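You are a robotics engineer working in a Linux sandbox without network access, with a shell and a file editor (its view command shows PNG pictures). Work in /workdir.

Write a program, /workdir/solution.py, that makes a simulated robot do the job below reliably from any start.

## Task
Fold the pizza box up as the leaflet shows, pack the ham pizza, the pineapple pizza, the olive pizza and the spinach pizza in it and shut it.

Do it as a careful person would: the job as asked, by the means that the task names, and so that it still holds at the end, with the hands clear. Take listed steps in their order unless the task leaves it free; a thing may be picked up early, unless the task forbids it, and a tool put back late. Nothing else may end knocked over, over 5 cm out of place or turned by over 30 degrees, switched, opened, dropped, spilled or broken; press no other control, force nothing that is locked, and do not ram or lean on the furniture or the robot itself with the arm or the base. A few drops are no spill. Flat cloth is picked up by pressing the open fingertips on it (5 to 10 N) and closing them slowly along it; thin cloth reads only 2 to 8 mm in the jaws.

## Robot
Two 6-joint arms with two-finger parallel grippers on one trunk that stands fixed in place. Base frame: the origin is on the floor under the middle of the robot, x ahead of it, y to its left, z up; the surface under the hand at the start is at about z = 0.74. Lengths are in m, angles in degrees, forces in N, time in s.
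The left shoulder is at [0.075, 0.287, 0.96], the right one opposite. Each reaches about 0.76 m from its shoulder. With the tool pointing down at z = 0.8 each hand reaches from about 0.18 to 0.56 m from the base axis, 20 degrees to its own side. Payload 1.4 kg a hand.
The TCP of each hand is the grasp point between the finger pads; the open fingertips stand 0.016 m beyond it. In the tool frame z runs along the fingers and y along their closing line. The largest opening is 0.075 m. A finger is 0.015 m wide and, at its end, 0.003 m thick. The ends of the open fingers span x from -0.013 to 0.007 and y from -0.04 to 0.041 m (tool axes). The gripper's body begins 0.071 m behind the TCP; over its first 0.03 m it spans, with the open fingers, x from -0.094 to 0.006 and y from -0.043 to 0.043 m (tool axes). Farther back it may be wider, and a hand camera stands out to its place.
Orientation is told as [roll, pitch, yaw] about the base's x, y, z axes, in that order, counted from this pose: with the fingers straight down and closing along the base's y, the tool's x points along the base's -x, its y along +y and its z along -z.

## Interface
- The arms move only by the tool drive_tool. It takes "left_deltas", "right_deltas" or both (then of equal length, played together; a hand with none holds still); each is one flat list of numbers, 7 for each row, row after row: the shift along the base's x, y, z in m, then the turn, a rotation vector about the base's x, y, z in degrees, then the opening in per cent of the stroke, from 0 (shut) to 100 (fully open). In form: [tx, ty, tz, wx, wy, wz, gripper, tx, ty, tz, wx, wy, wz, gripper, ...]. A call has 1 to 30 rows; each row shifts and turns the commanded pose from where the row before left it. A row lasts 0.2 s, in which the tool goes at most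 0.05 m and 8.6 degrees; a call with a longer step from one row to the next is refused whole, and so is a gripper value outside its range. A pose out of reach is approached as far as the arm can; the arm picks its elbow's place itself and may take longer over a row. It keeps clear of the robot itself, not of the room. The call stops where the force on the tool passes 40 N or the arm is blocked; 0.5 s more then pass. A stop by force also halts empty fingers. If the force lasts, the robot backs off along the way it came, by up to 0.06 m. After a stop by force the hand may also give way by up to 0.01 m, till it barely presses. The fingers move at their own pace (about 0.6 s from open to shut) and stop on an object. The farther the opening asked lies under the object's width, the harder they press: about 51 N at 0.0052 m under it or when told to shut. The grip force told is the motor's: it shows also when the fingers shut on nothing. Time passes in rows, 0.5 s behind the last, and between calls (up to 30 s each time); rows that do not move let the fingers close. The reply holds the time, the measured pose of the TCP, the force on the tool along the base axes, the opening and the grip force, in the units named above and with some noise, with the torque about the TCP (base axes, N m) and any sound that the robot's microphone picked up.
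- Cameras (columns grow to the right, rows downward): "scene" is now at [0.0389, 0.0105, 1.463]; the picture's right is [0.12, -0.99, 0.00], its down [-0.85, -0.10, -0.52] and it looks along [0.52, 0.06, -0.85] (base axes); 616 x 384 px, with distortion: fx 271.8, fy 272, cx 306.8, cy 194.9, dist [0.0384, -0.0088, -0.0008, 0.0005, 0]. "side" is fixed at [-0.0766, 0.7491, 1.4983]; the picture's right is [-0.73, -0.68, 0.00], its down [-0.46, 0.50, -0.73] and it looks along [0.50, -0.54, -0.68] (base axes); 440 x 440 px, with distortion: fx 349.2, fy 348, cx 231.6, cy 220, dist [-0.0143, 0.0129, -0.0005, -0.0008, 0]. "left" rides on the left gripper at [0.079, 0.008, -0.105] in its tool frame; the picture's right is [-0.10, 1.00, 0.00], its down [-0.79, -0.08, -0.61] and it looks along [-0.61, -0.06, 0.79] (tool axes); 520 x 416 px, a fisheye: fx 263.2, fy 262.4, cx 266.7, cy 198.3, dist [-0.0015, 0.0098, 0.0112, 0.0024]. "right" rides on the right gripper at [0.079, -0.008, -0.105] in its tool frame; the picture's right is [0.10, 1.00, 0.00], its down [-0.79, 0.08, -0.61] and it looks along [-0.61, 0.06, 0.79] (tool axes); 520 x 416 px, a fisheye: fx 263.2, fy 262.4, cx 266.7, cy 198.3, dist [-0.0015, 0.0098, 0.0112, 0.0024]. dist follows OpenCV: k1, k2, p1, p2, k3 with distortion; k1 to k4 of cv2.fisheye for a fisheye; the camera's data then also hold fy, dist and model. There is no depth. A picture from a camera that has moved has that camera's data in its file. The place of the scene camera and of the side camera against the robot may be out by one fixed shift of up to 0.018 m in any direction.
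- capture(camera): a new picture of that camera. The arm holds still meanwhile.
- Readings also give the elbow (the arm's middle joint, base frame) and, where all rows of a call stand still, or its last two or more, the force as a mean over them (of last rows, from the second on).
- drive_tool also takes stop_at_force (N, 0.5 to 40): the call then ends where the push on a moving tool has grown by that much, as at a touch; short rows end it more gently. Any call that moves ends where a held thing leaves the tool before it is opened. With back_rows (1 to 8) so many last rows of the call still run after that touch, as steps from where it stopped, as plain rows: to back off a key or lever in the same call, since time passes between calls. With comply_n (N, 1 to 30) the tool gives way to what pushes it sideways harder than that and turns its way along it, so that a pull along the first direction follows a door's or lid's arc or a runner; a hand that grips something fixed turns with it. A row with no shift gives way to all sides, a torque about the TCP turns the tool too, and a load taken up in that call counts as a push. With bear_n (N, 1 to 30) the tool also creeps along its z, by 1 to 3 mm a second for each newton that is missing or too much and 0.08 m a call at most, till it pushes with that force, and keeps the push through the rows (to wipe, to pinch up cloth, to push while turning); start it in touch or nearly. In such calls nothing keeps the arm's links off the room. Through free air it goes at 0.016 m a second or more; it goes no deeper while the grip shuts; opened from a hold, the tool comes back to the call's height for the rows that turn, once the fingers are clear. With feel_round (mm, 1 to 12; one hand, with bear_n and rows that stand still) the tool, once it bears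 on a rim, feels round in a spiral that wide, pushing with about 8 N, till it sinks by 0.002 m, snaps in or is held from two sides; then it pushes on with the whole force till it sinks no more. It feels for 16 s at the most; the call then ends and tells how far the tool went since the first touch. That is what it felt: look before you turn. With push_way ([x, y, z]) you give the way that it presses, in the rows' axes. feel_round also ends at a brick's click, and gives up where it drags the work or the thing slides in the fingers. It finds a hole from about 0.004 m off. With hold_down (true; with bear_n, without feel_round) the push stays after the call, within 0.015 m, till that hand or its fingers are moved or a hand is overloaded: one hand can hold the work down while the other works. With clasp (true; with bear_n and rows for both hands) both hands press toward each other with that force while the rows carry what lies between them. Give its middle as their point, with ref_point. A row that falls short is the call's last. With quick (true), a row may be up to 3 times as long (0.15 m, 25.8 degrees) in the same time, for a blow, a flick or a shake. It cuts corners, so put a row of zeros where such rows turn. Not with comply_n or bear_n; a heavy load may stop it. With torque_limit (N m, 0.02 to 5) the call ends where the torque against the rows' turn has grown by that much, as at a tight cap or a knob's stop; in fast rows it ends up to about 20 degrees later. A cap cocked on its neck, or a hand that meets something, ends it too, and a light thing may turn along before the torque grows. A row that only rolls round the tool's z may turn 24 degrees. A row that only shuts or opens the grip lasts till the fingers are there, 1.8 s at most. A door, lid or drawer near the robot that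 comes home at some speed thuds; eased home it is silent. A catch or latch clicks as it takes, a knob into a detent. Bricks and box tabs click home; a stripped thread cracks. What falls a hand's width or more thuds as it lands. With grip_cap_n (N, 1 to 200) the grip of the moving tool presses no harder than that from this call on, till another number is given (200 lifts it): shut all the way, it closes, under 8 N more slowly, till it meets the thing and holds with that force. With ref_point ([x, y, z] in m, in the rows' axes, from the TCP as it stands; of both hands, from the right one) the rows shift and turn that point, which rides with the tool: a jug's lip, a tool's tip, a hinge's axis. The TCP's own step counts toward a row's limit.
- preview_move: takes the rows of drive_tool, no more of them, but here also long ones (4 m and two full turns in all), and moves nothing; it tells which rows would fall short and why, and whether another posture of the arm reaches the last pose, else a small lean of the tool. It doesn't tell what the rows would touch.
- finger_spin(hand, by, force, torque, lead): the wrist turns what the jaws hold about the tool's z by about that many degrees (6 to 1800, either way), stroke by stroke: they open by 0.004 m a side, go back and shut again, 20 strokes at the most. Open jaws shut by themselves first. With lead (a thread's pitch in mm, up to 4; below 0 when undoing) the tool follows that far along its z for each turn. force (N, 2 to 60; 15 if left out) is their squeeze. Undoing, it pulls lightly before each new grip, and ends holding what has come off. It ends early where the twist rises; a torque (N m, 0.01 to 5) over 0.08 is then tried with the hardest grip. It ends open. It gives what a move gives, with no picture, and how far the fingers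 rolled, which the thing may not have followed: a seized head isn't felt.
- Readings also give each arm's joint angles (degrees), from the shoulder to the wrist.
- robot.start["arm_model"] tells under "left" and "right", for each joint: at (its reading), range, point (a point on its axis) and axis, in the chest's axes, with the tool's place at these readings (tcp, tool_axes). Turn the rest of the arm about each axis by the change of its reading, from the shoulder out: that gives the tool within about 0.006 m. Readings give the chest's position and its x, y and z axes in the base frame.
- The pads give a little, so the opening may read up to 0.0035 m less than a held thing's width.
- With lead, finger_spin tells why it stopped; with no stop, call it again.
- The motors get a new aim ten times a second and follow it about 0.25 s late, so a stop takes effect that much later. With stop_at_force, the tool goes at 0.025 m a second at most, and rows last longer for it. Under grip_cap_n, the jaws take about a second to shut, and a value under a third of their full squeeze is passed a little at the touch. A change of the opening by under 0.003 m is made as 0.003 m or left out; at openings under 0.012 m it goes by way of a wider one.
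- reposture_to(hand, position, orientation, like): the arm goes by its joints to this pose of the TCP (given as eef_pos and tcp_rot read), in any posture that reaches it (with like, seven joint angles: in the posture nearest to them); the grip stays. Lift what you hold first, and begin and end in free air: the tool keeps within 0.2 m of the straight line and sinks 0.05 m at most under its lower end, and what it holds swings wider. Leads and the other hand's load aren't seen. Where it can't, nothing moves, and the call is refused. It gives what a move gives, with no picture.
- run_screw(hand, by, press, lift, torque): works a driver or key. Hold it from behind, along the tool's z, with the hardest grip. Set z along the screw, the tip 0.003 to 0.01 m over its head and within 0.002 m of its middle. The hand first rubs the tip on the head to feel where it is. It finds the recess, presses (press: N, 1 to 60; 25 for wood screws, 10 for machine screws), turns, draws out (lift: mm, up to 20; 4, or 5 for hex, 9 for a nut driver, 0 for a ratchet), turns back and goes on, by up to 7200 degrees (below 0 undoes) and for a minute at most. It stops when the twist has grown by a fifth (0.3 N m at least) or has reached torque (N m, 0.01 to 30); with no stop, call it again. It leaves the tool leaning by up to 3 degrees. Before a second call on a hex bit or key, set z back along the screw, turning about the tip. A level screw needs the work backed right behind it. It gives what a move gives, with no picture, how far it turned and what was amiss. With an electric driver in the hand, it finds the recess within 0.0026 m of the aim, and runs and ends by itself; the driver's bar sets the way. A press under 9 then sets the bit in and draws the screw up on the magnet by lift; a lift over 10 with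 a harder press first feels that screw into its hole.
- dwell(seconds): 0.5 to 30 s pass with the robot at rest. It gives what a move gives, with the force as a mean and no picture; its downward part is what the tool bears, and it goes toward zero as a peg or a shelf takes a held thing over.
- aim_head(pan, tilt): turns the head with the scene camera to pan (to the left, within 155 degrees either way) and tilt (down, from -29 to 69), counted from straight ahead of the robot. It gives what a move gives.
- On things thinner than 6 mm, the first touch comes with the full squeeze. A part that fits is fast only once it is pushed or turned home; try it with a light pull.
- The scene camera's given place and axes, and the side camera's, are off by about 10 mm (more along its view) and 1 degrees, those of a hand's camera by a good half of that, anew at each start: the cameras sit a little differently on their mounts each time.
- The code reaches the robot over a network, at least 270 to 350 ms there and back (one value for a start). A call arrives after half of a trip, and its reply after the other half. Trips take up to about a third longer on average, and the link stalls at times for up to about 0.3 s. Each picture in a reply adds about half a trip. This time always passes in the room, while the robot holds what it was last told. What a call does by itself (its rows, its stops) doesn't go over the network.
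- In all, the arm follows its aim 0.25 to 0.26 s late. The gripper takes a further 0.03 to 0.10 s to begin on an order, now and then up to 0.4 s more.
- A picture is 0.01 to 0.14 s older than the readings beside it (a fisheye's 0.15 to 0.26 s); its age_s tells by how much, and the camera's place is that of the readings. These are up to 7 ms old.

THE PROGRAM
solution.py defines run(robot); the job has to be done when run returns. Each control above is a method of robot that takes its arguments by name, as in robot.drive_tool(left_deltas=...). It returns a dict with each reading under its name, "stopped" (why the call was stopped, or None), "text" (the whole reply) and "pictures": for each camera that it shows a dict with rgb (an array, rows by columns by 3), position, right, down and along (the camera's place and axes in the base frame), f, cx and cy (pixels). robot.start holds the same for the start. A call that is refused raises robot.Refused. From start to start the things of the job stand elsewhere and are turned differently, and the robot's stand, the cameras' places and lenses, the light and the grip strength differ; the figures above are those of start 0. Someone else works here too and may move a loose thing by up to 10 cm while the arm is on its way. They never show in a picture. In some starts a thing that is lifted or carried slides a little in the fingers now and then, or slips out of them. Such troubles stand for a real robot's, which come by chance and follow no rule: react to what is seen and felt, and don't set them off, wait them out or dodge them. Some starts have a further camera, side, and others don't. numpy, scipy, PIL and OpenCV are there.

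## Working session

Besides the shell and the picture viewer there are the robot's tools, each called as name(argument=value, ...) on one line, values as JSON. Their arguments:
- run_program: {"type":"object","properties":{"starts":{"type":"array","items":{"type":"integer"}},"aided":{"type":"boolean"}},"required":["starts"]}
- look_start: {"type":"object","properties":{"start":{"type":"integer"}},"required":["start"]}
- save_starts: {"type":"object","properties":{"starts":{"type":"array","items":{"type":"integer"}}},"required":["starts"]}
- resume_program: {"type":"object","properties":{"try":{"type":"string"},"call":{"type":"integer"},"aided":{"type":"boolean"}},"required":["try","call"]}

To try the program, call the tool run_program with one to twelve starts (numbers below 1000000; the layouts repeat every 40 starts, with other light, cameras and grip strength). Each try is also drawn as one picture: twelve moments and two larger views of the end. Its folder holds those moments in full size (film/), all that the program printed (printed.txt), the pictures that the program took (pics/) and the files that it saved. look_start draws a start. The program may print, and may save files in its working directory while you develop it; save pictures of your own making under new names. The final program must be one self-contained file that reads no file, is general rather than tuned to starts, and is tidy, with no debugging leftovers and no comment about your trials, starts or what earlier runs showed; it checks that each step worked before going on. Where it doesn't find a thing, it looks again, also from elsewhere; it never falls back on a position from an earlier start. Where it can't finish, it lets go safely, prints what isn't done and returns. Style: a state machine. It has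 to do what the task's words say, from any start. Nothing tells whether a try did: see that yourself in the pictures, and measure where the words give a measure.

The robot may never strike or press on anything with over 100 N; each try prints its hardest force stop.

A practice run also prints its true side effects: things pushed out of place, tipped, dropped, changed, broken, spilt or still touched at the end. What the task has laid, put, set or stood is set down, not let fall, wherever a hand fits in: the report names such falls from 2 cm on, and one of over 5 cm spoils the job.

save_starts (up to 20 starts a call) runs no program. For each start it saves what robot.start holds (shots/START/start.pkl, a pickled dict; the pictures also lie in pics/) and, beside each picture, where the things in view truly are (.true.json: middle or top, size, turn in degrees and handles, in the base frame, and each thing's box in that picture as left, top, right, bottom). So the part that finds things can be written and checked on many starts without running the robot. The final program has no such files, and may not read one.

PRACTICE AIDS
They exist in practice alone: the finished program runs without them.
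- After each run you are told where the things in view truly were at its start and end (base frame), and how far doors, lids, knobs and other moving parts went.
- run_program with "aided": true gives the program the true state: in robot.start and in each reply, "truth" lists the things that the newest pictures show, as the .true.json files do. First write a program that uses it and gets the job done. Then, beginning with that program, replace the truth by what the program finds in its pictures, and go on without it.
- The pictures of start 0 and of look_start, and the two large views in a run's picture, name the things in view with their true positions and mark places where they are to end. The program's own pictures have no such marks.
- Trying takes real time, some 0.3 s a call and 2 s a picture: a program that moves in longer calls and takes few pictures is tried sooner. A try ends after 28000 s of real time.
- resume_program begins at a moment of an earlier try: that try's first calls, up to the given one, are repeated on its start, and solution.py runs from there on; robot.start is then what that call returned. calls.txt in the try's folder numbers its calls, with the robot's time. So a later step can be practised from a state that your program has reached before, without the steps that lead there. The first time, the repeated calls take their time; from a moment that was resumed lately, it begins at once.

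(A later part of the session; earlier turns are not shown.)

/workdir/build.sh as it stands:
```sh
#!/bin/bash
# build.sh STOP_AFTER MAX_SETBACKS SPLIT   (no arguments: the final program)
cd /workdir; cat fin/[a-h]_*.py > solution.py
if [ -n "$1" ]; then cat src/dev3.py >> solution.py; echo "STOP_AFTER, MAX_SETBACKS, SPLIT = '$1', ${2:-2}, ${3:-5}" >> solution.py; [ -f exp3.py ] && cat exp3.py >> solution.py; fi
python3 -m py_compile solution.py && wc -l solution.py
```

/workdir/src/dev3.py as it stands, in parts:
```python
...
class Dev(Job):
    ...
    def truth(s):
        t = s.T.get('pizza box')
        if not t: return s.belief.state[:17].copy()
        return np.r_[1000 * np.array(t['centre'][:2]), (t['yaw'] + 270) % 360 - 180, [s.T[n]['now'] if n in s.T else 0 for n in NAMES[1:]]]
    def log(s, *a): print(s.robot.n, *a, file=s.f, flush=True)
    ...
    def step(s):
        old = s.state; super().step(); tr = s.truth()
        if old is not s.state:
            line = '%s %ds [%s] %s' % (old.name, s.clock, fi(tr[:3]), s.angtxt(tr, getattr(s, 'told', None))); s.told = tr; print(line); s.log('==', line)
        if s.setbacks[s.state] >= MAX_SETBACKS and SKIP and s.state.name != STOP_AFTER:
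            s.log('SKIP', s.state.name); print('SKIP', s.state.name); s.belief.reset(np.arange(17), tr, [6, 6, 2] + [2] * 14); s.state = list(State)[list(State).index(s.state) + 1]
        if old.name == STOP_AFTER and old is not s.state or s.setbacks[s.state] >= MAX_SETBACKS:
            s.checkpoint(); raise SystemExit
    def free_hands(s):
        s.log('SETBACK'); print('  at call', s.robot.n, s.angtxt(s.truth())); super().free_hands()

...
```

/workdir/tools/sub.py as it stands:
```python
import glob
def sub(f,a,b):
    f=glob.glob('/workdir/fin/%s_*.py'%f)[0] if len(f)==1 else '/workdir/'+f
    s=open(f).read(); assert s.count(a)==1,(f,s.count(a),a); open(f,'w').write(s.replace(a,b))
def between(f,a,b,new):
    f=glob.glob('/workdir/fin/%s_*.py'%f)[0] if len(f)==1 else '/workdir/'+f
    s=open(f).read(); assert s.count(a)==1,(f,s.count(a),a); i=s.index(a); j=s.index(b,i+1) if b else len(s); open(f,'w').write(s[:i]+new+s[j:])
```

```bash
cd /workdir && python3 - <<'E'
import sys; sys.path.insert(0,'tools')
from sub import *
sub('src/dev3.py',"""        old = s.state; super().step(); tr = s.truth()
""","""        old = s.state
        try: super().step()
        except Exception:
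            tb = traceback.format_exc(); print('CRASH', tb[-400:]); s.log('CRASH', tb); s.setbacks[s.state] += 1; s.free_hands()
        tr = s.truth()
""")
E
./build.sh SHUT 2 1.5
```

```text
1763 solution.py
```

run_program(starts=[0,2,7,18,26,33,5,9,13,21,30,37], aided=true)

```text
start 0: the program ran to its end; ended at 1838 s after 810 calls; force stops 2, the hardest at 52 N; side effects: none; picture: runs/072_start0/film.png
truly, at the start (base frame, m): pizza box middle [0.373, 0.142, 0.741], turned -92.0 degrees; ham pizza middle [0.41, -0.065, 0.759], turned 70.0 degrees; pizza box inside top [0.374, 0.142, 0.743], turned -92.0 degrees; pineapple pizza middle [0.379, -0.15, 0.759], turned 140.0 degrees; olive pizza middle [0.494, -0.096, 0.759], turned -150.0 degrees; spinach pizza middle [0.463, -0.181, 0.759], turned -80.0 degrees; small beech board middle [0.437, -0.123, 0.745], turned 70.0 degrees; pizza box right front ear middle [0.254, 0.028, 0.741], turned to -0.0 degrees (shut 90.0, open 0.0); pizza box front wall middle [0.26, 0.146, 0.741], turned to -0.0 degrees (shut 90.0, open 0.0); pizza box wall top middle [0.232, 0.147, 0.741], turned to -0.0 degrees (shut 90.0, open 0.0); pizza box inner wall middle [0.205, 0.148, 0.741], turned to 0.0 degrees (shut 90.0, open 0.0); pizza box right side middle [0.369, 0.024, 0.741], turned to 0.0 degrees (shut 90.0, open 0.0); pizza box left front ear middle [0.262, 0.264, 0.741], turned to -0.0 degrees (shut 90.0, open 0.0); pizza box left side middle [0.376, 0.261, 0.741], turned to 0.0 degrees (shut 90.0, open 0.0); napkin middle [0.536, -0.398, 0.759], its own corners [[0.519, -0.476, 0.741], [0.457, -0.378, 0.741], [0.627, -0.301, 0.741], [0.66, -0.479, 0.741]], 32% lying open; pizza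 box right back ear middle [0.482, 0.021, 0.741], turned to 0.0 degrees (shut 90.0, open 0.0)
truly, at the end (base frame, m): pizza box middle [0.195, 0.169, 0.742], turned -85.0 degrees; ham pizza middle [0.409, -0.068, 0.759], turned 70.0 degrees; pizza box inside top [0.197, 0.169, 0.743], turned -85.0 degrees; pineapple pizza middle [0.379, -0.153, 0.759], turned 140.0 degrees; olive pizza middle [0.494, -0.098, 0.759], turned -149.0 degrees; spinach pizza middle [0.464, -0.183, 0.759], turned -80.0 degrees; pizza box left side middle [0.186, 0.264, 0.766], turned to 85.7 degrees (shut 90.0, open 0.0); pizza box left back ear middle [0.272, 0.245, 0.767], turned to 93.6 degrees (shut 90.0, open 0.0); pizza box left lid wing middle [0.411, 0.277, 0.76], turned to 93.1 degrees (shut 90.0, open 0.0); pizza box left front ear middle [0.099, 0.228, 0.768], turned to 81.4 degrees (shut 90.0, open 0.0); pizza box back wall middle [0.308, 0.179, 0.742], turned to -0.1 degrees (shut 90.0, open 0.0); napkin middle [0.536, -0.398, 0.759], its own corners [[0.519, -0.476, 0.741], [0.457, -0.378, 0.741], [0.627, -0.301, 0.741], [0.66, -0.479, 0.741]], 32% lying open; pizza box lid middle [0.415, 0.188, 0.741], turned to 0.1 degrees (shut 90.0, open 0.0); pizza box right back ear middle [0.285, 0.108, 0.767], turned to 92.8 degrees (shut 90.0, open 0.0); pizza box front wall middle [0.082, 0.159, 0.742], turned to 0.2 degrees (shut 90.0, open 0.0); pizza box inner wall middle [0.052, 0.156, 0.765], turned to 89.7 degrees (shut 90.0, open 0.0)
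truly, parts that move: pizza box right front ear turns from 90 (shut) to 0 (open) degrees: -0 at the start, -18.9 to 139.3 on the way, 79.5 at the end; pizza box front wall turns from 90 (shut) to 0 (open) degrees: -0 at the start, -0.7 to 1.5 on the way, 0.2 at the end; pizza box wall top turns from 90 (shut) to 0 (open) degrees: -0 at the start, -0 to 14 on the way, 1.1 at the end; pizza box inner wall turns from 90 (shut) to 0 (open) degrees: 0 at the start, 0 to 154.9 on the way, 89.7 at the end; pizza box right side turns from 90 (shut) to 0 (open) degrees: 0 at the start, 0 to 144.4 on the way, 86 at the end; pizza box left front ear turns from 90 (shut) to 0 (open) degrees: -0 at the start, -17.7 to 147.5 on the way, 81.4 at the end; pizza box left side turns from 90 (shut) to 0 (open) degrees: 0 at the start, 0 to 143.9 on the way, 85.7 at the end; pizza box right back ear turns from 90 (shut) to 0 (open) degrees: 0 at the start, -19.3 to 157.6 on the way, 92.8 at the end
SURVEY 43s [373 142 -2] 
SIDES 383s [349 207 -3] ls=85 rs=86 lfe=-5 rfe=-6 lbe=-5 rbe=-6
SECOND_HAND 434s [341 179 -19] 
EARS 853s [437 135 0] lfe=88 rfe=83 lbe=94 rbe=94
INNER_WALL 1064s [450 133 12] ls=82 lfe=82 wt=3 iw=93
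FRONT_WALL 1104s [440 132 12] wt=0 iw=75
Setback in locking the inner wall over the ears: the tabs do not hold in their slots
  at call 535 ls=81 rs=87 lfe=82 rfe=80 lbe=94 rbe=93 iw=90
Setback in locking the inner wall over the ears: stopped in row 4 (left hand): the force on the tool passed its limit at 52 N (the readings are from after the stop); the commanded pose is now the measured one
  at call 569 ls=86 rs=86 lfe=82 rfe=80 lbe=94 rbe=93 iw=90
SKIP LOCK
Setback in folding up the wings and the flap of the lid: stopped in row 3 (left hand): the force on the tool passed its limit at 40 N (the readings are from after the stop); the commanded pose is now the measured one
  at call 738 ls=86 rs=86 lfe=81 rfe=80 lbe=94 rbe=93 iw=90 lw=93 rw=94 flap=13
Setback in folding up the wings and the flap of the lid: the box is not where it should be
  at call 750 ls=86 rs=86 lfe=81 rfe=80 lbe=94 rbe=93 iw=90 lw=93 rw=94 flap=13
SKIP LID_EDGES
Setback in raising the back wall: the left hand falls short
  at call 757 ls=86 rs=86 lfe=81 rfe=80 lbe=94 rbe=93 iw=90 lw=93 rw=94 flap=13
Setback in raising the back wall: the box is not where it should be
  at call 769 ls=86 rs=86 lfe=81 rfe=80 lbe=94 rbe=93 iw=90 lw=93 rw=94 flap=13
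SKIP BACK_WALL
Setback in packing the pizzas: the left hand falls short
  at call 777 ls=86 rs=86 lfe=81 rfe=80 lbe=94 rbe=93 iw=90 lw=93 rw=94 flap=13
Setback in packing the pizzas: the box is not where it should be
  at call 789 ls=86 rs=86 lfe=81 rfe=80 lbe=94 rbe=93 iw=90 lw=93 rw=94 flap=13
SKIP PACK
Setback in shutting the lid: the left hand falls short
  at call 796 ls=86 rs=86 lfe=81 rfe=80 lbe=94 rbe=93 iw=90 lw=93 rw=94 flap=13
Setback in shutting the lid: the lid is not where it should be
  at call 807 ls=86 rs=86 lfe=81 rfe=80 lbe=94 rbe=93 iw=90 lw=93 rw=94 flap=13

start 2: the program ran to its end; ended at 2088 s after 932 calls; force stops 1, the hardest at 40 N; side effects: pizza box inner is still touched; picture: runs/072_start2/film.png
truly, at the start (base frame, m): pizza box middle [0.351, 0.068, 0.741], turned -86.0 degrees; ham pizza middle [0.399, -0.24, 0.759], turned -173.0 degrees; pizza box inside top [0.353, 0.068, 0.743], turned -86.0 degrees; pineapple pizza middle [0.489, -0.229, 0.759], turned -103.0 degrees; olive pizza middle [0.389, -0.15, 0.759], turned -33.0 degrees; spinach pizza middle [0.478, -0.139, 0.759], turned 37.0 degrees; small beech board middle [0.439, -0.189, 0.745], turned -173.0 degrees; pizza box front wall middle [0.238, 0.061, 0.741], turned to -0.0 degrees (shut 90.0, open 0.0); pizza box wall top middle [0.211, 0.059, 0.741], turned to -0.0 degrees (shut 90.0, open 0.0); pizza box inner wall middle [0.184, 0.057, 0.741], turned to 0.0 degrees (shut 90.0, open 0.0); pizza box left front ear middle [0.229, 0.178, 0.741], turned to -0.0 degrees (shut 90.0, open 0.0); pizza box right side middle [0.359, -0.05, 0.741], turned to 0.0 degrees (shut 90.0, open 0.0); pizza box left side middle [0.344, 0.186,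 0.741], turned to 0.0 degrees (shut 90.0, open 0.0); pizza box right front ear middle [0.244, -0.057, 0.741], turned to -0.0 degrees (shut 90.0, open 0.0); pizza box right back ear middle [0.472, -0.043, 0.741], turned to 0.0 degrees (shut 90.0, open 0.0); pizza box back wall middle [0.465, 0.075, 0.741], turned to -0.0 degrees (shut 90.0, open 0.0)
truly, at the end (base frame, m): pizza box middle [0.192, 0.142, 0.741], turned -79.0 degrees; ham pizza middle [0.326, 0.179, 0.752], turned -107.0 degrees; pizza box inside top [0.194, 0.142, 0.743], turned -79.0 degrees; pineapple pizza middle [0.489, -0.229, 0.759], turned -103.0 degrees; olive pizza middle [0.22, 0.173, 0.752], turned 0.0 degrees; spinach pizza middle [0.478, -0.14, 0.759], turned 37.0 degrees; pizza box left back ear middle [0.263, 0.226, 0.767], turned to 88.6 degrees (shut 90.0, open 0.0); pizza box left lid wing middle [0.395, 0.272, 0.76], turned to 96.8 degrees (shut 90.0, open 0.0); pizza box left side middle [0.173, 0.235, 0.766], turned to 87.0 degrees (shut 90.0, open 0.0); pizza box back wall middle [0.303, 0.164, 0.741], turned to -0.0 degrees (shut 90.0, open 0.0); pizza box left front ear middle [0.093, 0.189, 0.767], turned to 84.9 degrees (shut 90.0, open 0.0); pizza box lid middle [0.409, 0.186, 0.741], turned to 0.0 degrees (shut 90.0, open 0.0); napkin middle [0.536, -0.498, 0.759], its own corners [[0.519, -0.576, 0.741], [0.457, -0.478, 0.741], [0.627, -0.401, 0.741], [0.66, -0.579, 0.741]], 32% lying open; box leaflet middle [0.645, 0.507, 0.873], turned -88.0 degrees; pizza box inner wall middle [0.098, 0.123, 0.79], turned to 84.1 degrees (shut 90.0, open 0.0); pizza box right back ear middle [0.291, 0.092, 0.767], turned to 87.1 degrees (shut 90.0, open 0.0)
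truly, parts that move: pizza box front wall turns from 90 (shut) to 0 (open) degrees: -0 at the start, -0.7 to 90.6 on the way, 51.1 at the end; pizza box wall top turns from 90 (shut) to 0 (open) degrees: -0 at the start, -1.4 to 68.4 on the way, 34.3 at the end; pizza box inner wall turns from 90 (shut) to 0 (open) degrees: 0 at the start, 0 to 147.5 on the way, 84.1 at the end; pizza box left front ear turns from 90 (shut) to 0 (open) degrees: -0 at the start, -18 to 143.3 on the way, 84.9 at the end; pizza box right side turns from 90 (shut) to 0 (open) degrees: 0 at the start, 0 to 143 on the way, 86.2 at the end; pizza box left side turns from 90 (shut) to 0 (open) degrees: 0 at the start, 0 to 144 on the way, 87 at the end; pizza box right front ear turns from 90 (shut) to 0 (open) degrees: -0 at the start, -14.6 to 151.6 on the way, 89.1 at the end; pizza box right back ear turns from 90 (shut) to 0 (open) degrees: 0 at the start, -14.9 to 149.9 on the way, 87.1 at the end
SURVEY 40s [351 68 4] 
SIDES 373s [347 116 -11] ls=85 rs=85 lfe=-5 lbe=-5
SECOND_HAND 420s [330 107 -11] 
EARS 875s [463 37 -13] lfe=85 rfe=90 lbe=93 rbe=88
INNER_WALL 1093s [460 45 9] ls=84 lfe=80 iw=88
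FRONT_WALL 1208s [457 45 9] ls=82 lfe=83 fw=26
Setback in locking the inner wall over the ears: stopped in row 5 (left hand): the arm was blocked (hand on something outside); the commanded pose is now the measured one
  at call 574 ls=88 rs=88 lfe=90 rfe=90 lbe=92 rbe=88 fw=90 wt=67 iw=109
Setback in locking the inner wall over the ears: stopped in row 28 (left hand): the arm was blocked (hand on something outside); the commanded pose is now the measured one
  at call 609 ls=88 rs=88 lfe=90 rfe=90 lbe=92 rbe=88 fw=90 wt=68 iw=107
SKIP LOCK
Setback in folding up the wings and the flap of the lid: the right wing does not stay up
  at call 810 ls=87 rs=86 lfe=85 rfe=89 lbe=91 rbe=87 fw=52 wt=34 iw=84 lw=97 rw=42
Setback in folding up the wings and the flap of the lid: the box is not where it should be
  at call 822 ls=87 rs=86 lfe=85 rfe=89 lbe=91 rbe=87 fw=52 wt=34 iw=84 lw=97 rw=42
SKIP LID_EDGES
Setback in raising the back wall: the left hand falls short
  at call 831 ls=87 rs=86 lfe=85 rfe=89 lbe=91 rbe=87 fw=52 wt=34 iw=84 lw=97 rw=42
Setback in raising the back wall: the box is not where it should be
  at call 843 ls=87 rs=86 lfe=85 rfe=89 lbe=91 rbe=87 fw=52 wt=34 iw=84 lw=97 rw=42
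SKIP BACK_WALL
Setback in packing the pizzas: the left hand falls short
  at call 875 ls=87 rs=86 lfe=85 rfe=89 lbe=89 rbe=87 fw=51 wt=34 iw=84 lw=97 rw=42
Setback in packing the pizzas: the box is not where it should be
  at call 908 ls=87 rs=86 lfe=85 rfe=89 lbe=89 rbe=87 fw=51 wt=34 iw=84 lw=97 rw=42
SKIP PACK
Setback in shutting the lid: the left hand falls short
  at call 917 ls=87 rs=86 lfe=85 rfe=89 lbe=89 rbe=87 fw=51 wt=34 iw=84 lw=97 rw=42
Setback in shutting the lid: the left hand falls short
  at call 928 ls=87 rs=86 lfe=85 rfe=89 lbe=89 rbe=87 fw=51 wt=34 iw=84 lw=97 rw=42

start 7: the program ran to its end; ended at 2005 s after 942 calls; force stops 2, the hardest at 40 N; side effects: none; picture: runs/072_start7/film.png
truly, at the start (base frame, m): pizza box middle [0.293, 0.25, 0.741], turned -96.0 degrees; ham pizza middle [0.468, -0.015, 0.759], turned 41.0 degrees; pizza box inside top [0.295, 0.25, 0.743], turned -96.0 degrees; pineapple pizza middle [0.401, -0.075, 0.759], turned 111.0 degrees; olive pizza middle [0.528, -0.083, 0.759], turned -179.0 degrees; spinach pizza middle [0.46, -0.142, 0.759], turned -109.0 degrees; pizza box back wall middle [0.406, 0.237, 0.741], turned to -0.0 degrees (shut 90.0, open 0.0); pizza box right side middle [0.28, 0.132, 0.741], turned to 0.0 degrees (shut 90.0, open 0.0); pizza box right back ear middle [0.392, 0.12, 0.741], turned to 0.0 degrees (shut 90.0, open 0.0); pizza box left side middle [0.306, 0.367, 0.741], turned to 0.0 degrees (shut 90.0, open 0.0); pizza box front wall middle [0.18, 0.262, 0.741], turned to -0.0 degrees (shut 90.0, open 0.0); pizza box left back ear middle [0.418, 0.355, 0.741], turned to 0.0 degrees (shut 90.0, open 0.0); pizza box right front ear middle [0.166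, 0.145, 0.741], turned to -0.0 degrees (shut 90.0, open 0.0); pizza box lid middle [0.513, 0.225, 0.741], turned to 0.0 degrees (shut 90.0, open 0.0); pizza box wall top middle [0.153, 0.265, 0.741], turned to -0.0 degrees (shut 90.0, open 0.0); pizza box right lid wing middle [0.504, 0.117, 0.741], turned to 0.0 degrees (shut 90.0, open 0.0)
truly, at the end (base frame, m): pizza box middle [0.177, 0.233, 0.742], turned -91.0 degrees; ham pizza middle [0.468, -0.015, 0.759], turned 41.0 degrees; pizza box inside top [0.178, 0.233, 0.743], turned -91.0 degrees; pineapple pizza middle [0.401, -0.075, 0.759], turned 111.0 degrees; olive pizza middle [0.528, -0.083, 0.759], turned -179.0 degrees; spinach pizza middle [0.46, -0.142, 0.759], turned -109.0 degrees; pizza box left side middle [0.178, 0.329, 0.766], turned to 84.6 degrees (shut 90.0, open 0.0); pizza box left back ear middle [0.29, 0.33, 0.765], turned to -4.2 degrees (shut 90.0, open 0.0); pizza box left front ear middle [0.063, 0.332, 0.765], turned to -3.5 degrees (shut 90.0, open 0.0); pizza box left lid wing middle [0.402, 0.318, 0.76], turned to 95.5 degrees (shut 90.0, open 0.0); pizza box back wall middle [0.29, 0.232, 0.742], turned to -0.2 degrees (shut 90.0, open 0.0); pizza box inner wall middle [0.034, 0.234, 0.765], turned to 92.0 degrees (shut 90.0, open 0.0); pizza box front wall middle [0.063, 0.234, 0.741], turned to 0.1 degrees (shut 90.0, open 0.0); pizza box lid middle [0.398, 0.231, 0.742], turned to 0.1 degrees (shut 90.0, open 0.0); napkin middle [0.536, -0.348, 0.759], its own corners [[0.519, -0.426, 0.741], [0.457, -0.328, 0.741], [0.628, -0.251, 0.741], [0.66, -0.429, 0.741]], 32% lying open; pizza box wall top middle [0.036, 0.234, 0.742], turned to 0.8 degrees (shut 90.0, open 0.0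)
truly, parts that move: pizza box back wall turns from 90 (shut) to 0 (open) degrees: -0 at the start, -1.1 to 0.3 on the way, -0.2 at the end; pizza box right side turns from 90 (shut) to 0 (open) degrees: 0 at the start, 0 to 1.1 on the way, 1.1 at the end; pizza box right back ear turns from 90 (shut) to 0 (open) degrees: 0 at the start, 0 to 0.6 on the way, 0.2 at the end; pizza box left side turns from 90 (shut) to 0 (open) degrees: 0 at the start, 0 to 143.3 on the way, 84.6 at the end; pizza box front wall turns from 90 (shut) to 0 (open) degrees: -0 at the start, -0.7 to 1.8 on the way, 0.1 at the end; pizza box left back ear turns from 90 (shut) to 0 (open) degrees: 0 at the start, -16.5 to 0 on the way, -4.2 at the end; pizza box right front ear turns from 90 (shut) to 0 (open) degrees: -0 at the start, -0 to 0.9 on the way, 0.5 at the end; pizza box lid turns from 90 (shut) to 0 (open) degrees: 0 at the start, -0.4 to 0.3 on the way, 0.1 at the end
ft hand): the force on the tool passed its limit at 40 N (the readings are from after the stop); the commanded pose is now the measured one
  at call 76 ls=49
Setback in raising the side walls: the right side does not stay up
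  at call 219 ls=85 lfe=-4 lbe=-4
SKIP SIDES
SECOND_HAND 488s [275 221 -9] ls=85 lfe=-4 lbe=-4
Setback in folding the ears in: the right back ear does not stay in
  at call 309 ls=85 lfe=-4 lbe=-4
Setback in folding the ears in: the right back ear does not stay in
  at call 378 ls=85 lfe=-4 lbe=-4
SKIP EARS
INNER_WALL 968s [429 196 10] iw=93
Setback in raising the front wall: the front wall does not stay up
  at call 594 ls=85 lfe=-4 lbe=-4 iw=75
Setback in raising the front wall: stopped in row 19 (left hand): the force on the tool passed its limit at 40 N (the readings are from after the stop); the commanded pose is now the measured one
  at call 636 ls=85 lfe=-4 lbe=-4 wt=3 iw=112
SKIP FRONT_WALL
Setback in locking the inner wall over the ears: stopped in row 7 (right hand): the arm was blocked (hand on something outside); the commanded pose is now the measured one
  at call 659 ls=85 lfe=-4 lbe=-4 iw=93
Setback in locking the inner wall over the ears: stopped in row 7 (right hand): the arm was blocked (hand on something outside); the commanded pose is now the measured one
  at call 687 ls=85 lfe=-4 lbe=-4 iw=93
SKIP LOCK
Setback in folding up the wings and the flap of the lid: the left hand falls short
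  at call 701 ls=85 lfe=-4 lbe=-4 iw=93
Setback in folding up the wings and the flap of the lid: stopped in row 19 (left hand): the arm was blocked (hand on something outside); the commanded pose is now the measured one
  at call 891 ls=85 lfe=-4 lbe=-4 iw=93 lw=96 rw=87 flap=32
SKIP LID_EDGES
Setback in raising the back wall: the left hand falls short
  at call 895 ls=85 lfe=-4 lbe=-4 iw=92 lw=96 rw=86 flap=26
Setback in raising the back wall: the box is not where it should be
  at call 907 ls=85 lfe=-4 lbe=-4 iw=92 lw=96 rw=86 flap=26
SKIP BACK_WALL
Setback in packing the pizzas: the left hand falls short
  at call 911 ls=85 lfe=-4 lbe=-4 iw=92 lw=96 rw=86 flap=26
Setback in packing the pizzas: the box is not where it should be
  at call 923 ls=85 lfe=-4 lbe=-4 iw=92 lw=96 rw=86 flap=26
SKIP PACK
Setback in shutting the lid: the left hand falls short
  at call 928 ls=85 lfe=-4 lbe=-4 iw=92 lw=96 rw=86 flap=26
Setback in shutting the lid: the lid is not where it should be
  at call 939 ls=85 lfe=-4 lbe=-4 iw=92 lw=96 rw=86 flap=26

start 18: the program ran to its end; ended at 2042 s after 925 calls; force stops 0; side effects: none; picture: runs/072_start18/film.png
truly, at the start (base frame, m): pizza box middle [0.393, 0.075, 0.741], turned -92.0 degrees; ham pizza middle [0.483, -0.153, 0.759], turned -2.0 degrees; pizza box inside top [0.395, 0.075, 0.743], turned -92.0 degrees; pineapple pizza middle [0.394, -0.15, 0.759], turned 68.0 degrees; olive pizza middle [0.48, -0.242, 0.759], turned 138.0 degrees; spinach pizza middle [0.391, -0.239, 0.759], turned -152.0 degrees; pizza box wall top middle [0.252, 0.079, 0.741], turned to -0.0 degrees (shut 90.0, open 0.0); pizza box front wall middle [0.28, 0.078, 0.741], turned to -0.0 degrees (shut 90.0, open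 0.0); pizza box inner wall middle [0.225, 0.08, 0.741], turned to 0.0 degrees (shut 90.0, open 0.0); pizza box right front ear middle [0.275, -0.04, 0.741], turned to -0.0 degrees (shut 90.0, open 0.0); small beech board middle [0.437, -0.196, 0.745], turned -2.0 degrees; pizza box left front ear middle [0.281, 0.196, 0.741], turned to -0.0 degrees (shut 90.0, open 0.0); pizza box right side middle [0.39, -0.043, 0.741], turned to 0.0 degrees (shut 90.0, open 0.0); pizza box left side middle [0.396, 0.193, 0.741], turned to 0.0 degrees (shut 90.0, open 0.0); pizza box back wall middle [0.506, 0.072, 0.741], turned to -0.0 degrees (shut 90.0, open 0.0); pizza box right back ear middle [0.502, -0.046, 0.741], turned to 0.0 degrees (shut 90.0, open 0.0)
truly, at the end (base frame, m): pizza box middle [0.162, 0.172, 0.742], turned -100.0 degrees; ham pizza middle [0.48, -0.159, 0.759], turned 0.0 degrees; pizza box inside top [0.164, 0.172, 0.743], turned -100.0 degrees; pineapple pizza middle [0.39, -0.158, 0.759], turned 70.0 degrees; olive pizza middle [0.481, -0.248, 0.759], turned 141.0 degrees; spinach pizza middle [0.391, -0.248, 0.759], turned -150.0 degrees; pizza box left side middle [0.18, 0.265, 0.766], turned to 88.8 degrees (shut 90.0, open 0.0); box leaflet middle [0.52, 0.444, 0.873], turned -93.0 degrees; pizza box left back ear middle [0.257, 0.223, 0.766], turned to 94.6 degrees (shut 90.0, open 0.0); pizza box left front ear middle [0.09, 0.252, 0.766], turned to 89.6 degrees (shut 90.0, open 0.0); pizza box left lid wing middle [0.4, 0.223, 0.76], turned to 80.1 degrees (shut 90.0, open 0.0); pizza box wall top middle [0.078, 0.188, 0.79], turned to 82.8 degrees (shut 90.0, open 0.0); napkin middle [0.536, -0.498, 0.759], its own corners [[0.519, -0.576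, 0.741], [0.457, -0.478, 0.741], [0.627, -0.401, 0.741], [0.66, -0.579, 0.741]], 32% lying open; pizza box inner wall middle [0.081, 0.187, 0.767], turned to 96.2 degrees (shut 90.0, open 0.0); pizza box front wall middle [0.075, 0.189, 0.766], turned to 89.4 degrees (shut 90.0, open 0.0); pizza box back wall middle [0.274, 0.152, 0.742], turned to -0.1 degrees (shut 90.0, open 0.0)
truly, parts that move: pizza box wall top turns from 90 (shut) to 0 (open) degrees: -0 at the start, -0.1 to 83.6 on the way, 82.8 at the end; pizza box front wall turns from 90 (shut) to 0 (open) degrees: -0 at the start, -0.2 to 90.6 on the way, 89.4 at the end; pizza box inner wall turns from 90 (shut) to 0 (open) degrees: 0 at the start, -0.1 to 148.4 on the way, 96.2 at the end; pizza box right front ear turns from 90 (shut) to 0 (open) degrees: -0 at the start, -20.3 to 137.1 on the way, 89.6 at the end; pizza box left front ear turns from 90 (shut) to 0 (open) degrees: -0 at the start, -19 to 142.2 on the way, 89.6 at the end; pizza box right side turns from 90 (shut) to 0 (open) degrees: 0 at the start, 0 to 144.9 on the way, 88.8 at the end; pizza box left side turns from 90 (shut) to 0 (open) degrees: 0 at the start, 0 to 144.4 on the way, 88.8 at the end; pizza box back wall turns from 90 (shut) to 0 (open) degrees: -0 at the start, -0.5 to 1.5 on the way, -0.1 at the end
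SURVEY 46s [393 75 -2] 
SIDES 521s [315 119 -9] ls=85 rs=86 lfe=-6 rfe=-7 lbe=-6 rbe=-7
SECOND_HAND 551s [315 119 -9] 
EARS 916s [455 45 -9] ls=86 lfe=84 rfe=81 lbe=96 rbe=93
INNER_WALL 1100s [453 44 18] ls=82 lfe=79 iw=88
FRONT_WALL 1189s [454 47 17] rs=82 lfe=84 fw=29
Setback in locking the inner wall over the ears: stopped in row 11 (left hand): the arm was blocked; the commanded pose is now the measured one
  at call 571 ls=88 rs=88 lfe=90 rfe=90 lbe=96 rbe=93 fw=90 wt=65 iw=110
LOCK 1391s [433 61 -1] ls=89 rs=89 lfe=90 rfe=90 fw=89 wt=84 iw=96
Setback in folding up the wings and the flap of the lid: stopped in row 19 (left hand): the arm was blocked (hand on something outside); the commanded pose is now the measured one
  at call 868 ls=89 rs=89 lfe=90 rfe=90 lbe=95 rbe=92 fw=89 wt=83 iw=96 lw=80 rw=93 flap=20
Setback in folding up the wings and the flap of the lid: the box is not where it should be
  at call 880 ls=89 rs=89 lfe=90 rfe=90 lbe=95 rbe=92 fw=89 wt=83 iw=96 lw=80 rw=92 flap=20
SKIP LID_EDGES
Setback in raising the back wall: the left hand falls short
  at call 884 ls=89 rs=89 lfe=90 rfe=90 lbe=95 rbe=92 fw=89 wt=83 iw=96 lw=80 rw=92 flap=20
Setback in raising the back wall: the box is not where it should be
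  at call 896 ls=89 rs=89 lfe=90 rfe=90 lbe=95 rbe=92 fw=89 wt=83 iw=96 lw=80 rw=92 flap=20
SKIP BACK_WALL
Setback in packing the pizzas: the left hand falls short
  at call 900 ls=89 rs=89 lfe=90 rfe=90 lbe=95 rbe=92 fw=89 wt=83 iw=96 lw=80 rw=92 flap=20
Setback in packing the pizzas: the left hand falls short
  at call 907 ls=89 rs=89 lfe=90 rfe=90 lbe=95 rbe=92 fw=89 wt=83 iw=96 lw=80 rw=92 flap=20
SKIP PACK
Setback in shutting the lid: the left hand falls short
  at call 911 ls=89 rs=89 lfe=90 rfe=90 lbe=95 rbe=92 fw=89 wt=83 iw=96 lw=80 rw=92 flap=20
Setback in shutting the lid: the lid is not where it should be
  at call 922 ls=89 rs=89 lfe=90 rfe=90 lbe=95 rbe=92 fw=89 wt=83 iw=96 lw=80 rw=92 flap=20

start 26: the program ran to its end; ended at 1939 s after 862 calls; force stops 5, the hardest at 66 N; side effects: none; picture: runs/072_start26/film.png
truly, at the start (base frame, m): pizza box middle [0.379, 0.2, 0.741], turned -106.0 degrees; ham pizza middle [0.477, -0.109, 0.759], turned 102.0 degrees; pizza box inside top [0.381, 0.199, 0.743], turned -106.0 degrees; pineapple pizza middle [0.495, -0.197, 0.759], turned 172.0 degrees; olive pizza middle [0.565, -0.091, 0.759], turned -118.0 degrees; spinach pizza middle [0.583, -0.179, 0.759], turned -48.0 degrees; pizza box right side middle [0.347, 0.086, 0.741], turned to 0.0 degrees (shut 90.0, open 0.0); pizza box right front ear middle [0.237, 0.118, 0.741], turned to -0.0 degrees (shut 90.0, open 0.0); pizza box front wall middle [0.27, 0.231, 0.741], turned to -0.0 degrees (shut 90.0, open 0.0); pizza box wall top middle [0.244, 0.238, 0.741], turned to -0.0 degrees (shut 90.0, open 0.0); pizza box inner wall middle [0.218, 0.245, 0.741], turned to -0.0 degrees (shut 90.0, open 0.0); pizza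 box right back ear middle [0.456, 0.056, 0.741], turned to 0.0 degrees (shut 90.0, open 0.0); pizza box back wall middle [0.488, 0.169, 0.741], turned to -0.0 degrees (shut 90.0, open 0.0); pizza box left side middle [0.411, 0.314, 0.741], turned to 0.0 degrees (shut 90.0, open 0.0); pizza box left front ear middle [0.301, 0.345, 0.741], turned to -0.0 degrees (shut 90.0, open 0.0); pizza box left back ear middle [0.52, 0.283, 0.741], turned to 0.0 degrees (shut 90.0, open 0.0)
truly, at the end (base frame, m): pizza box middle [0.336, 0.092, 0.742], turned -72.0 degrees; ham pizza middle [0.477, -0.108, 0.759], turned 102.0 degrees; pizza box inside top [0.337, 0.093, 0.743], turned -72.0 degrees; pineapple pizza middle [0.495, -0.196, 0.759], turned 172.0 degrees; olive pizza middle [0.566, -0.089, 0.759], turned -121.0 degrees; spinach pizza middle [0.583, -0.178, 0.759], turned -48.0 degrees; pizza box left side middle [0.305, 0.183, 0.766], turned to 85.6 degrees (shut 90.0, open 0.0); pizza box left back ear middle [0.412, 0.221, 0.765], turned to -4.2 degrees (shut 90.0, open 0.0); pizza box left front ear middle [0.196, 0.149, 0.765], turned to -3.8 degrees (shut 90.0, open 0.0); pizza box left lid wing middle [0.521, 0.246, 0.76], turned to 98.7 degrees (shut 90.0, open 0.0)
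truly, parts that move: pizza box right side turns from 90 (shut) to 0 (open) degrees: 0 at the start, 0 to 143.6 on the way, 80.4 at the end; pizza box right front ear turns from 90 (shut) to 0 (open) degrees: -0 at the start, -16.8 to 0.2 on the way, -4.2 at the end; pizza box front wall turns from 90 (shut) to 0 (open) degrees: -0 at the start, -1 to 1.8 on the way, 0.6 at the end; pizza box wall top turns from 90 (shut) to 0 (open) degrees: -0 at the start, -0.1 to 18.7 on the way, 7.3 at the end; pizza box inner wall turns from 90 (shut) to 0 (open) degrees: -0 at the start, -0 to 154.8 on the way, 88.7 at the end; pizza box right back ear turns from 90 (shut) to 0 (open) degrees: 0 at the start, -17.1 to 5.8 on the way, 2.7 at the end; pizza box back wall turns from 90 (shut) to 0 (open) degrees: -0 at the start, -1.2 to 0.4 on the way, -0.1 at the end; pizza box left side turns from 90 (shut) to 0 (open) degrees: 0 at the start, 0 to 143.5 on the way, 85.6 at the end
=82 lfe=-4 rfe=-4 lbe=-4 rbe=2
SKIP EARS
INNER_WALL 945s [470 153 9] rs=82 rbe=3 wt=8 iw=93
Setback in raising the front wall: stopped in row 9 (left hand): the force on the tool passed its limit at 40 N (the readings are from after the stop); the commanded pose is now the measured one
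  at call 483 ls=86 rs=82 lfe=-4 rfe=-4 lbe=-4 rbe=3 fw=2 wt=10 iw=109
FRONT_WALL 1118s [438 93 8] wt=5 iw=75
Setback in locking the inner wall over the ears: stopped in row 3 (left hand): the force on the tool passed its limit at 40 N (the readings are from after the stop); the commanded pose is now the measured one
  at call 526 ls=85 rs=82 lfe=-4 rfe=-4 lbe=-4 rbe=3 wt=5 iw=75
Setback in locking the inner wall over the ears: stopped in row 6 (left hand): the force on the tool passed its limit at 66 N (the readings are from after the stop); the commanded pose is now the measured one
  at call 546 ls=85 rs=82 lfe=-4 rfe=-4 lbe=-4 rbe=3 wt=5 iw=75
SKIP LOCK
Setback in folding up the wings and the flap of the lid: stopped in row 19 (left hand): the arm was blocked; the commanded pose is now the measured one
  at call 735 ls=85 rs=82 lfe=-4 rfe=-4 lbe=-4 rbe=3 wt=5 iw=75 lw=99 rw=94 flap=58
Setback in folding up the wings and the flap of the lid: the box is not where it should be
  at call 747 ls=85 rs=82 lfe=-4 rfe=-4 lbe=-4 rbe=3 wt=5 iw=75 lw=99 rw=94 flap=28
SKIP LID_EDGES
Setback in raising the back wall: stopped in row 5 (right hand): the force on the tool passed its limit at 40 N (the readings are from after the stop); the commanded pose is now the measured one
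  at call 766 ls=86 rs=82 lfe=-4 rfe=-4 lbe=-4 rbe=3 wt=7 iw=89 lw=99 rw=94 flap=28
Setback in raising the back wall: the back wall has not risen
  at call 791 ls=85 rs=80 lfe=-4 rfe=-4 lbe=-4 rbe=3 wt=7 iw=89 lw=99 rw=94 flap=28
SKIP BACK_WALL
Setback in packing the pizzas: the pizza is not in the jaws
  at call 807 ls=85 rs=80 lfe=-4 rfe=-4 lbe=-4 rbe=3 wt=7 iw=89 lw=99 rw=94 flap=28
Setback in packing the pizzas: the pizza is not in the jaws
  at call 827 ls=85 rs=80 lfe=-4 rfe=-4 lbe=-4 rbe=3 wt=7 iw=89 lw=99 rw=94 flap=28
SKIP PACK
Setback in shutting the lid: stopped in row 10 (left hand): the arm was blocked (hand on something outside); the commanded pose is now the measured one
  at call 847 ls=86 rs=80 lfe=-4 rfe=-4 lbe=-4 rbe=3 wt=7 iw=89 lw=99 rw=94 flap=21
Setback in shutting the lid: the lid is not where it should be
  at call 859 ls=86 rs=80 lfe=-4 rfe=-4 lbe=-4 rbe=3 wt=7 iw=89 lw=99 rw=94 flap=21

start 33: the program ran to its end; ended at 2246 s after 1013 calls; force stops 1, the hardest at 40 N; side effects: none; picture: runs/072_start33/film.png
truly, at the start (base frame, m): pizza box middle [0.349, 0.211, 0.741], turned -90.0 degrees; ham pizza middle [0.31, -0.027, 0.759], turned 91.0 degrees; pizza box inside top [0.351, 0.211, 0.743], turned -90.0 degrees; pineapple pizza middle [0.312, -0.117, 0.759], turned 161.0 degrees; olive pizza middle [0.4, -0.025, 0.759], turned -129.0 degrees; spinach pizza middle [0.402, -0.115, 0.759], turned -59.0 degrees; small beech board middle [0.356, -0.071, 0.745], turned 91.0 degrees; pizza box front wall middle [0.236, 0.212, 0.741], turned to -0.0 degrees (shut 90.0, open 0.0); pizza box left side middle [0.349, 0.33, 0.741], turned to 0.0 degrees (shut 90.0, open 0.0); pizza box wall top middle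 [0.208, 0.212, 0.741], turned to -0.0 degrees (shut 90.0, open 0.0); pizza box right side middle [0.349, 0.093, 0.741], turned to 0.0 degrees (shut 90.0, open 0.0); pizza box back wall middle [0.462, 0.211, 0.741], turned to -0.0 degrees (shut 90.0, open 0.0); pizza box left front ear middle [0.234, 0.33, 0.741], turned to -0.0 degrees (shut 90.0, open 0.0); pizza box inner wall middle [0.182, 0.212, 0.741], turned to 0.0 degrees (shut 90.0, open 0.0); pizza box right front ear middle [0.234, 0.094, 0.741], turned to -0.0 degrees (shut 90.0, open 0.0); pizza box left back ear middle [0.462, 0.329, 0.741], turned to 0.0 degrees (shut 90.0, open 0.0)
truly, at the end (base frame, m): pizza box middle [0.322, 0.177, 0.742], turned -71.0 degrees; ham pizza middle [0.341, 0.213, 0.752], turned 113.0 degrees; pizza box inside top [0.323, 0.177, 0.743], turned -71.0 degrees; pineapple pizza middle [0.365, 0.156, 0.752], turned 179.0 degrees; olive pizza middle [0.28, 0.2, 0.752], turned -91.0 degrees; spinach pizza middle [0.307, 0.132, 0.752], turned -20.0 degrees; pizza box left side middle [0.29, 0.267, 0.766], turned to 87.0 degrees (shut 90.0, open 0.0); pizza box left back ear middle [0.378, 0.269, 0.767], turned to 94.3 degrees (shut 90.0, open 0.0); pizza box left front ear middle [0.217, 0.21, 0.767], turned to 85.9 degrees (shut 90.0, open 0.0); pizza box inner wall middle [0.226, 0.143, 0.788], turned to 84.5 degrees (shut 90.0, open 0.0); pizza box left lid wing middle [0.504, 0.336, 0.76], turned to 89.6 degrees (shut 90.0, open 0.0); pizza box wall top middle [0.205, 0.136, 0.779], turned to 35.7 degrees (shut 90.0, open 0.0); napkin middle [0.536, -0.348, 0.759], its own corners [[0.519, -0.426, 0.741], [0.457, -0.328, 0.741], [0.628, -0.251, 0.741], [0.66, -0.429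, 0.741]], 32% lying open; pizza box front wall middle [0.221, 0.141, 0.758], turned to 44.3 degrees (shut 90.0, open 0.0); pizza box back wall middle [0.429, 0.214, 0.742], turned to -0.1 degrees (shut 90.0, open 0.0); pizza box right front ear middle [0.26, 0.085, 0.767], turned to 84.6 degrees (shut 90.0, open 0.0)
truly, parts that move: pizza box front wall turns from 90 (shut) to 0 (open) degrees: -0 at the start, -0.3 to 90.6 on the way, 44.3 at the end; pizza box left side turns from 90 (shut) to 0 (open) degrees: 0 at the start, 0 to 145.2 on the way, 87 at the end; pizza box wall top turns from 90 (shut) to 0 (open) degrees: -0 at the start, -0 to 71.1 on the way, 35.7 at the end; pizza box right side turns from 90 (shut) to 0 (open) degrees: 0 at the start, 0 to 145.7 on the way, 87 at the end; pizza box back wall turns from 90 (shut) to 0 (open) degrees: -0 at the start, -1.1 to 0.9 on the way, -0.1 at the end; pizza box left front ear turns from 90 (shut) to 0 (open) degrees: -0 at the start, -21 to 147 on the way, 85.9 at the end; pizza box inner wall turns from 90 (shut) to 0 (open) degrees: 0 at the start, 0 to 155.3 on the way, 84.5 at the end; pizza box right front ear turns from 90 (shut) to 0 (open) degrees: -0 at the start, -22.3 to 151.6 on the way, 84.6 at the end
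SURVEY 41s [349 211 0] 
SIDES 418s [358 246 -1] ls=86 rs=87 lfe=-7 rfe=-8 lbe=-7 rbe=-8
SECOND_HAND 470s [329 238 -28] 
Setback in folding the ears in: the right front ear does not stay in
  at call 371 ls=86 rs=85 lfe=-7 rfe=89 lbe=96 rbe=91
EARS 949s [450 146 -17] ls=83 lfe=87 rfe=88 lbe=96 rbe=90
INNER_WALL 1198s [409 182 20] ls=87 rs=87 rfe=86 wt=3 iw=93
FRONT_WALL 1264s [411 183 20] fw=28
Setback in locking the inner wall over the ears: the tabs do not hold in their slots
  at call 618 ls=88 rs=88 lfe=86 rfe=86 lbe=95 rbe=90 fw=53 wt=35 iw=84
Setback in locking the inner wall over the ears: stopped in row 3 (left hand): the force on the tool passed its limit at 40 N (the readings are from after the stop); the commanded pose is now the measured one
  at call 654 ls=89 rs=89 lfe=90 rfe=90 lbe=95 rbe=90 fw=90 wt=54 iw=121
SKIP LOCK
Setback in folding up the wings and the flap of the lid: stopped in row 19 (left hand): the arm was blocked (hand on something outside); the commanded pose is now the measured one
  at call 843 ls=88 rs=88 lfe=87 rfe=86 lbe=94 rbe=89 fw=52 wt=36 iw=84 lw=97 rw=96 flap=14
Setback in folding up the wings and the flap of the lid: the box is not where it should be
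  at call 855 ls=88 rs=88 lfe=86 rfe=86 lbe=94 rbe=89 fw=52 wt=36 iw=84 lw=97 rw=96 flap=14
SKIP LID_EDGES
Setback in raising the back wall: stopped in row 12 (left hand): the arm was blocked (hand on something outside); the commanded pose is now the measured one
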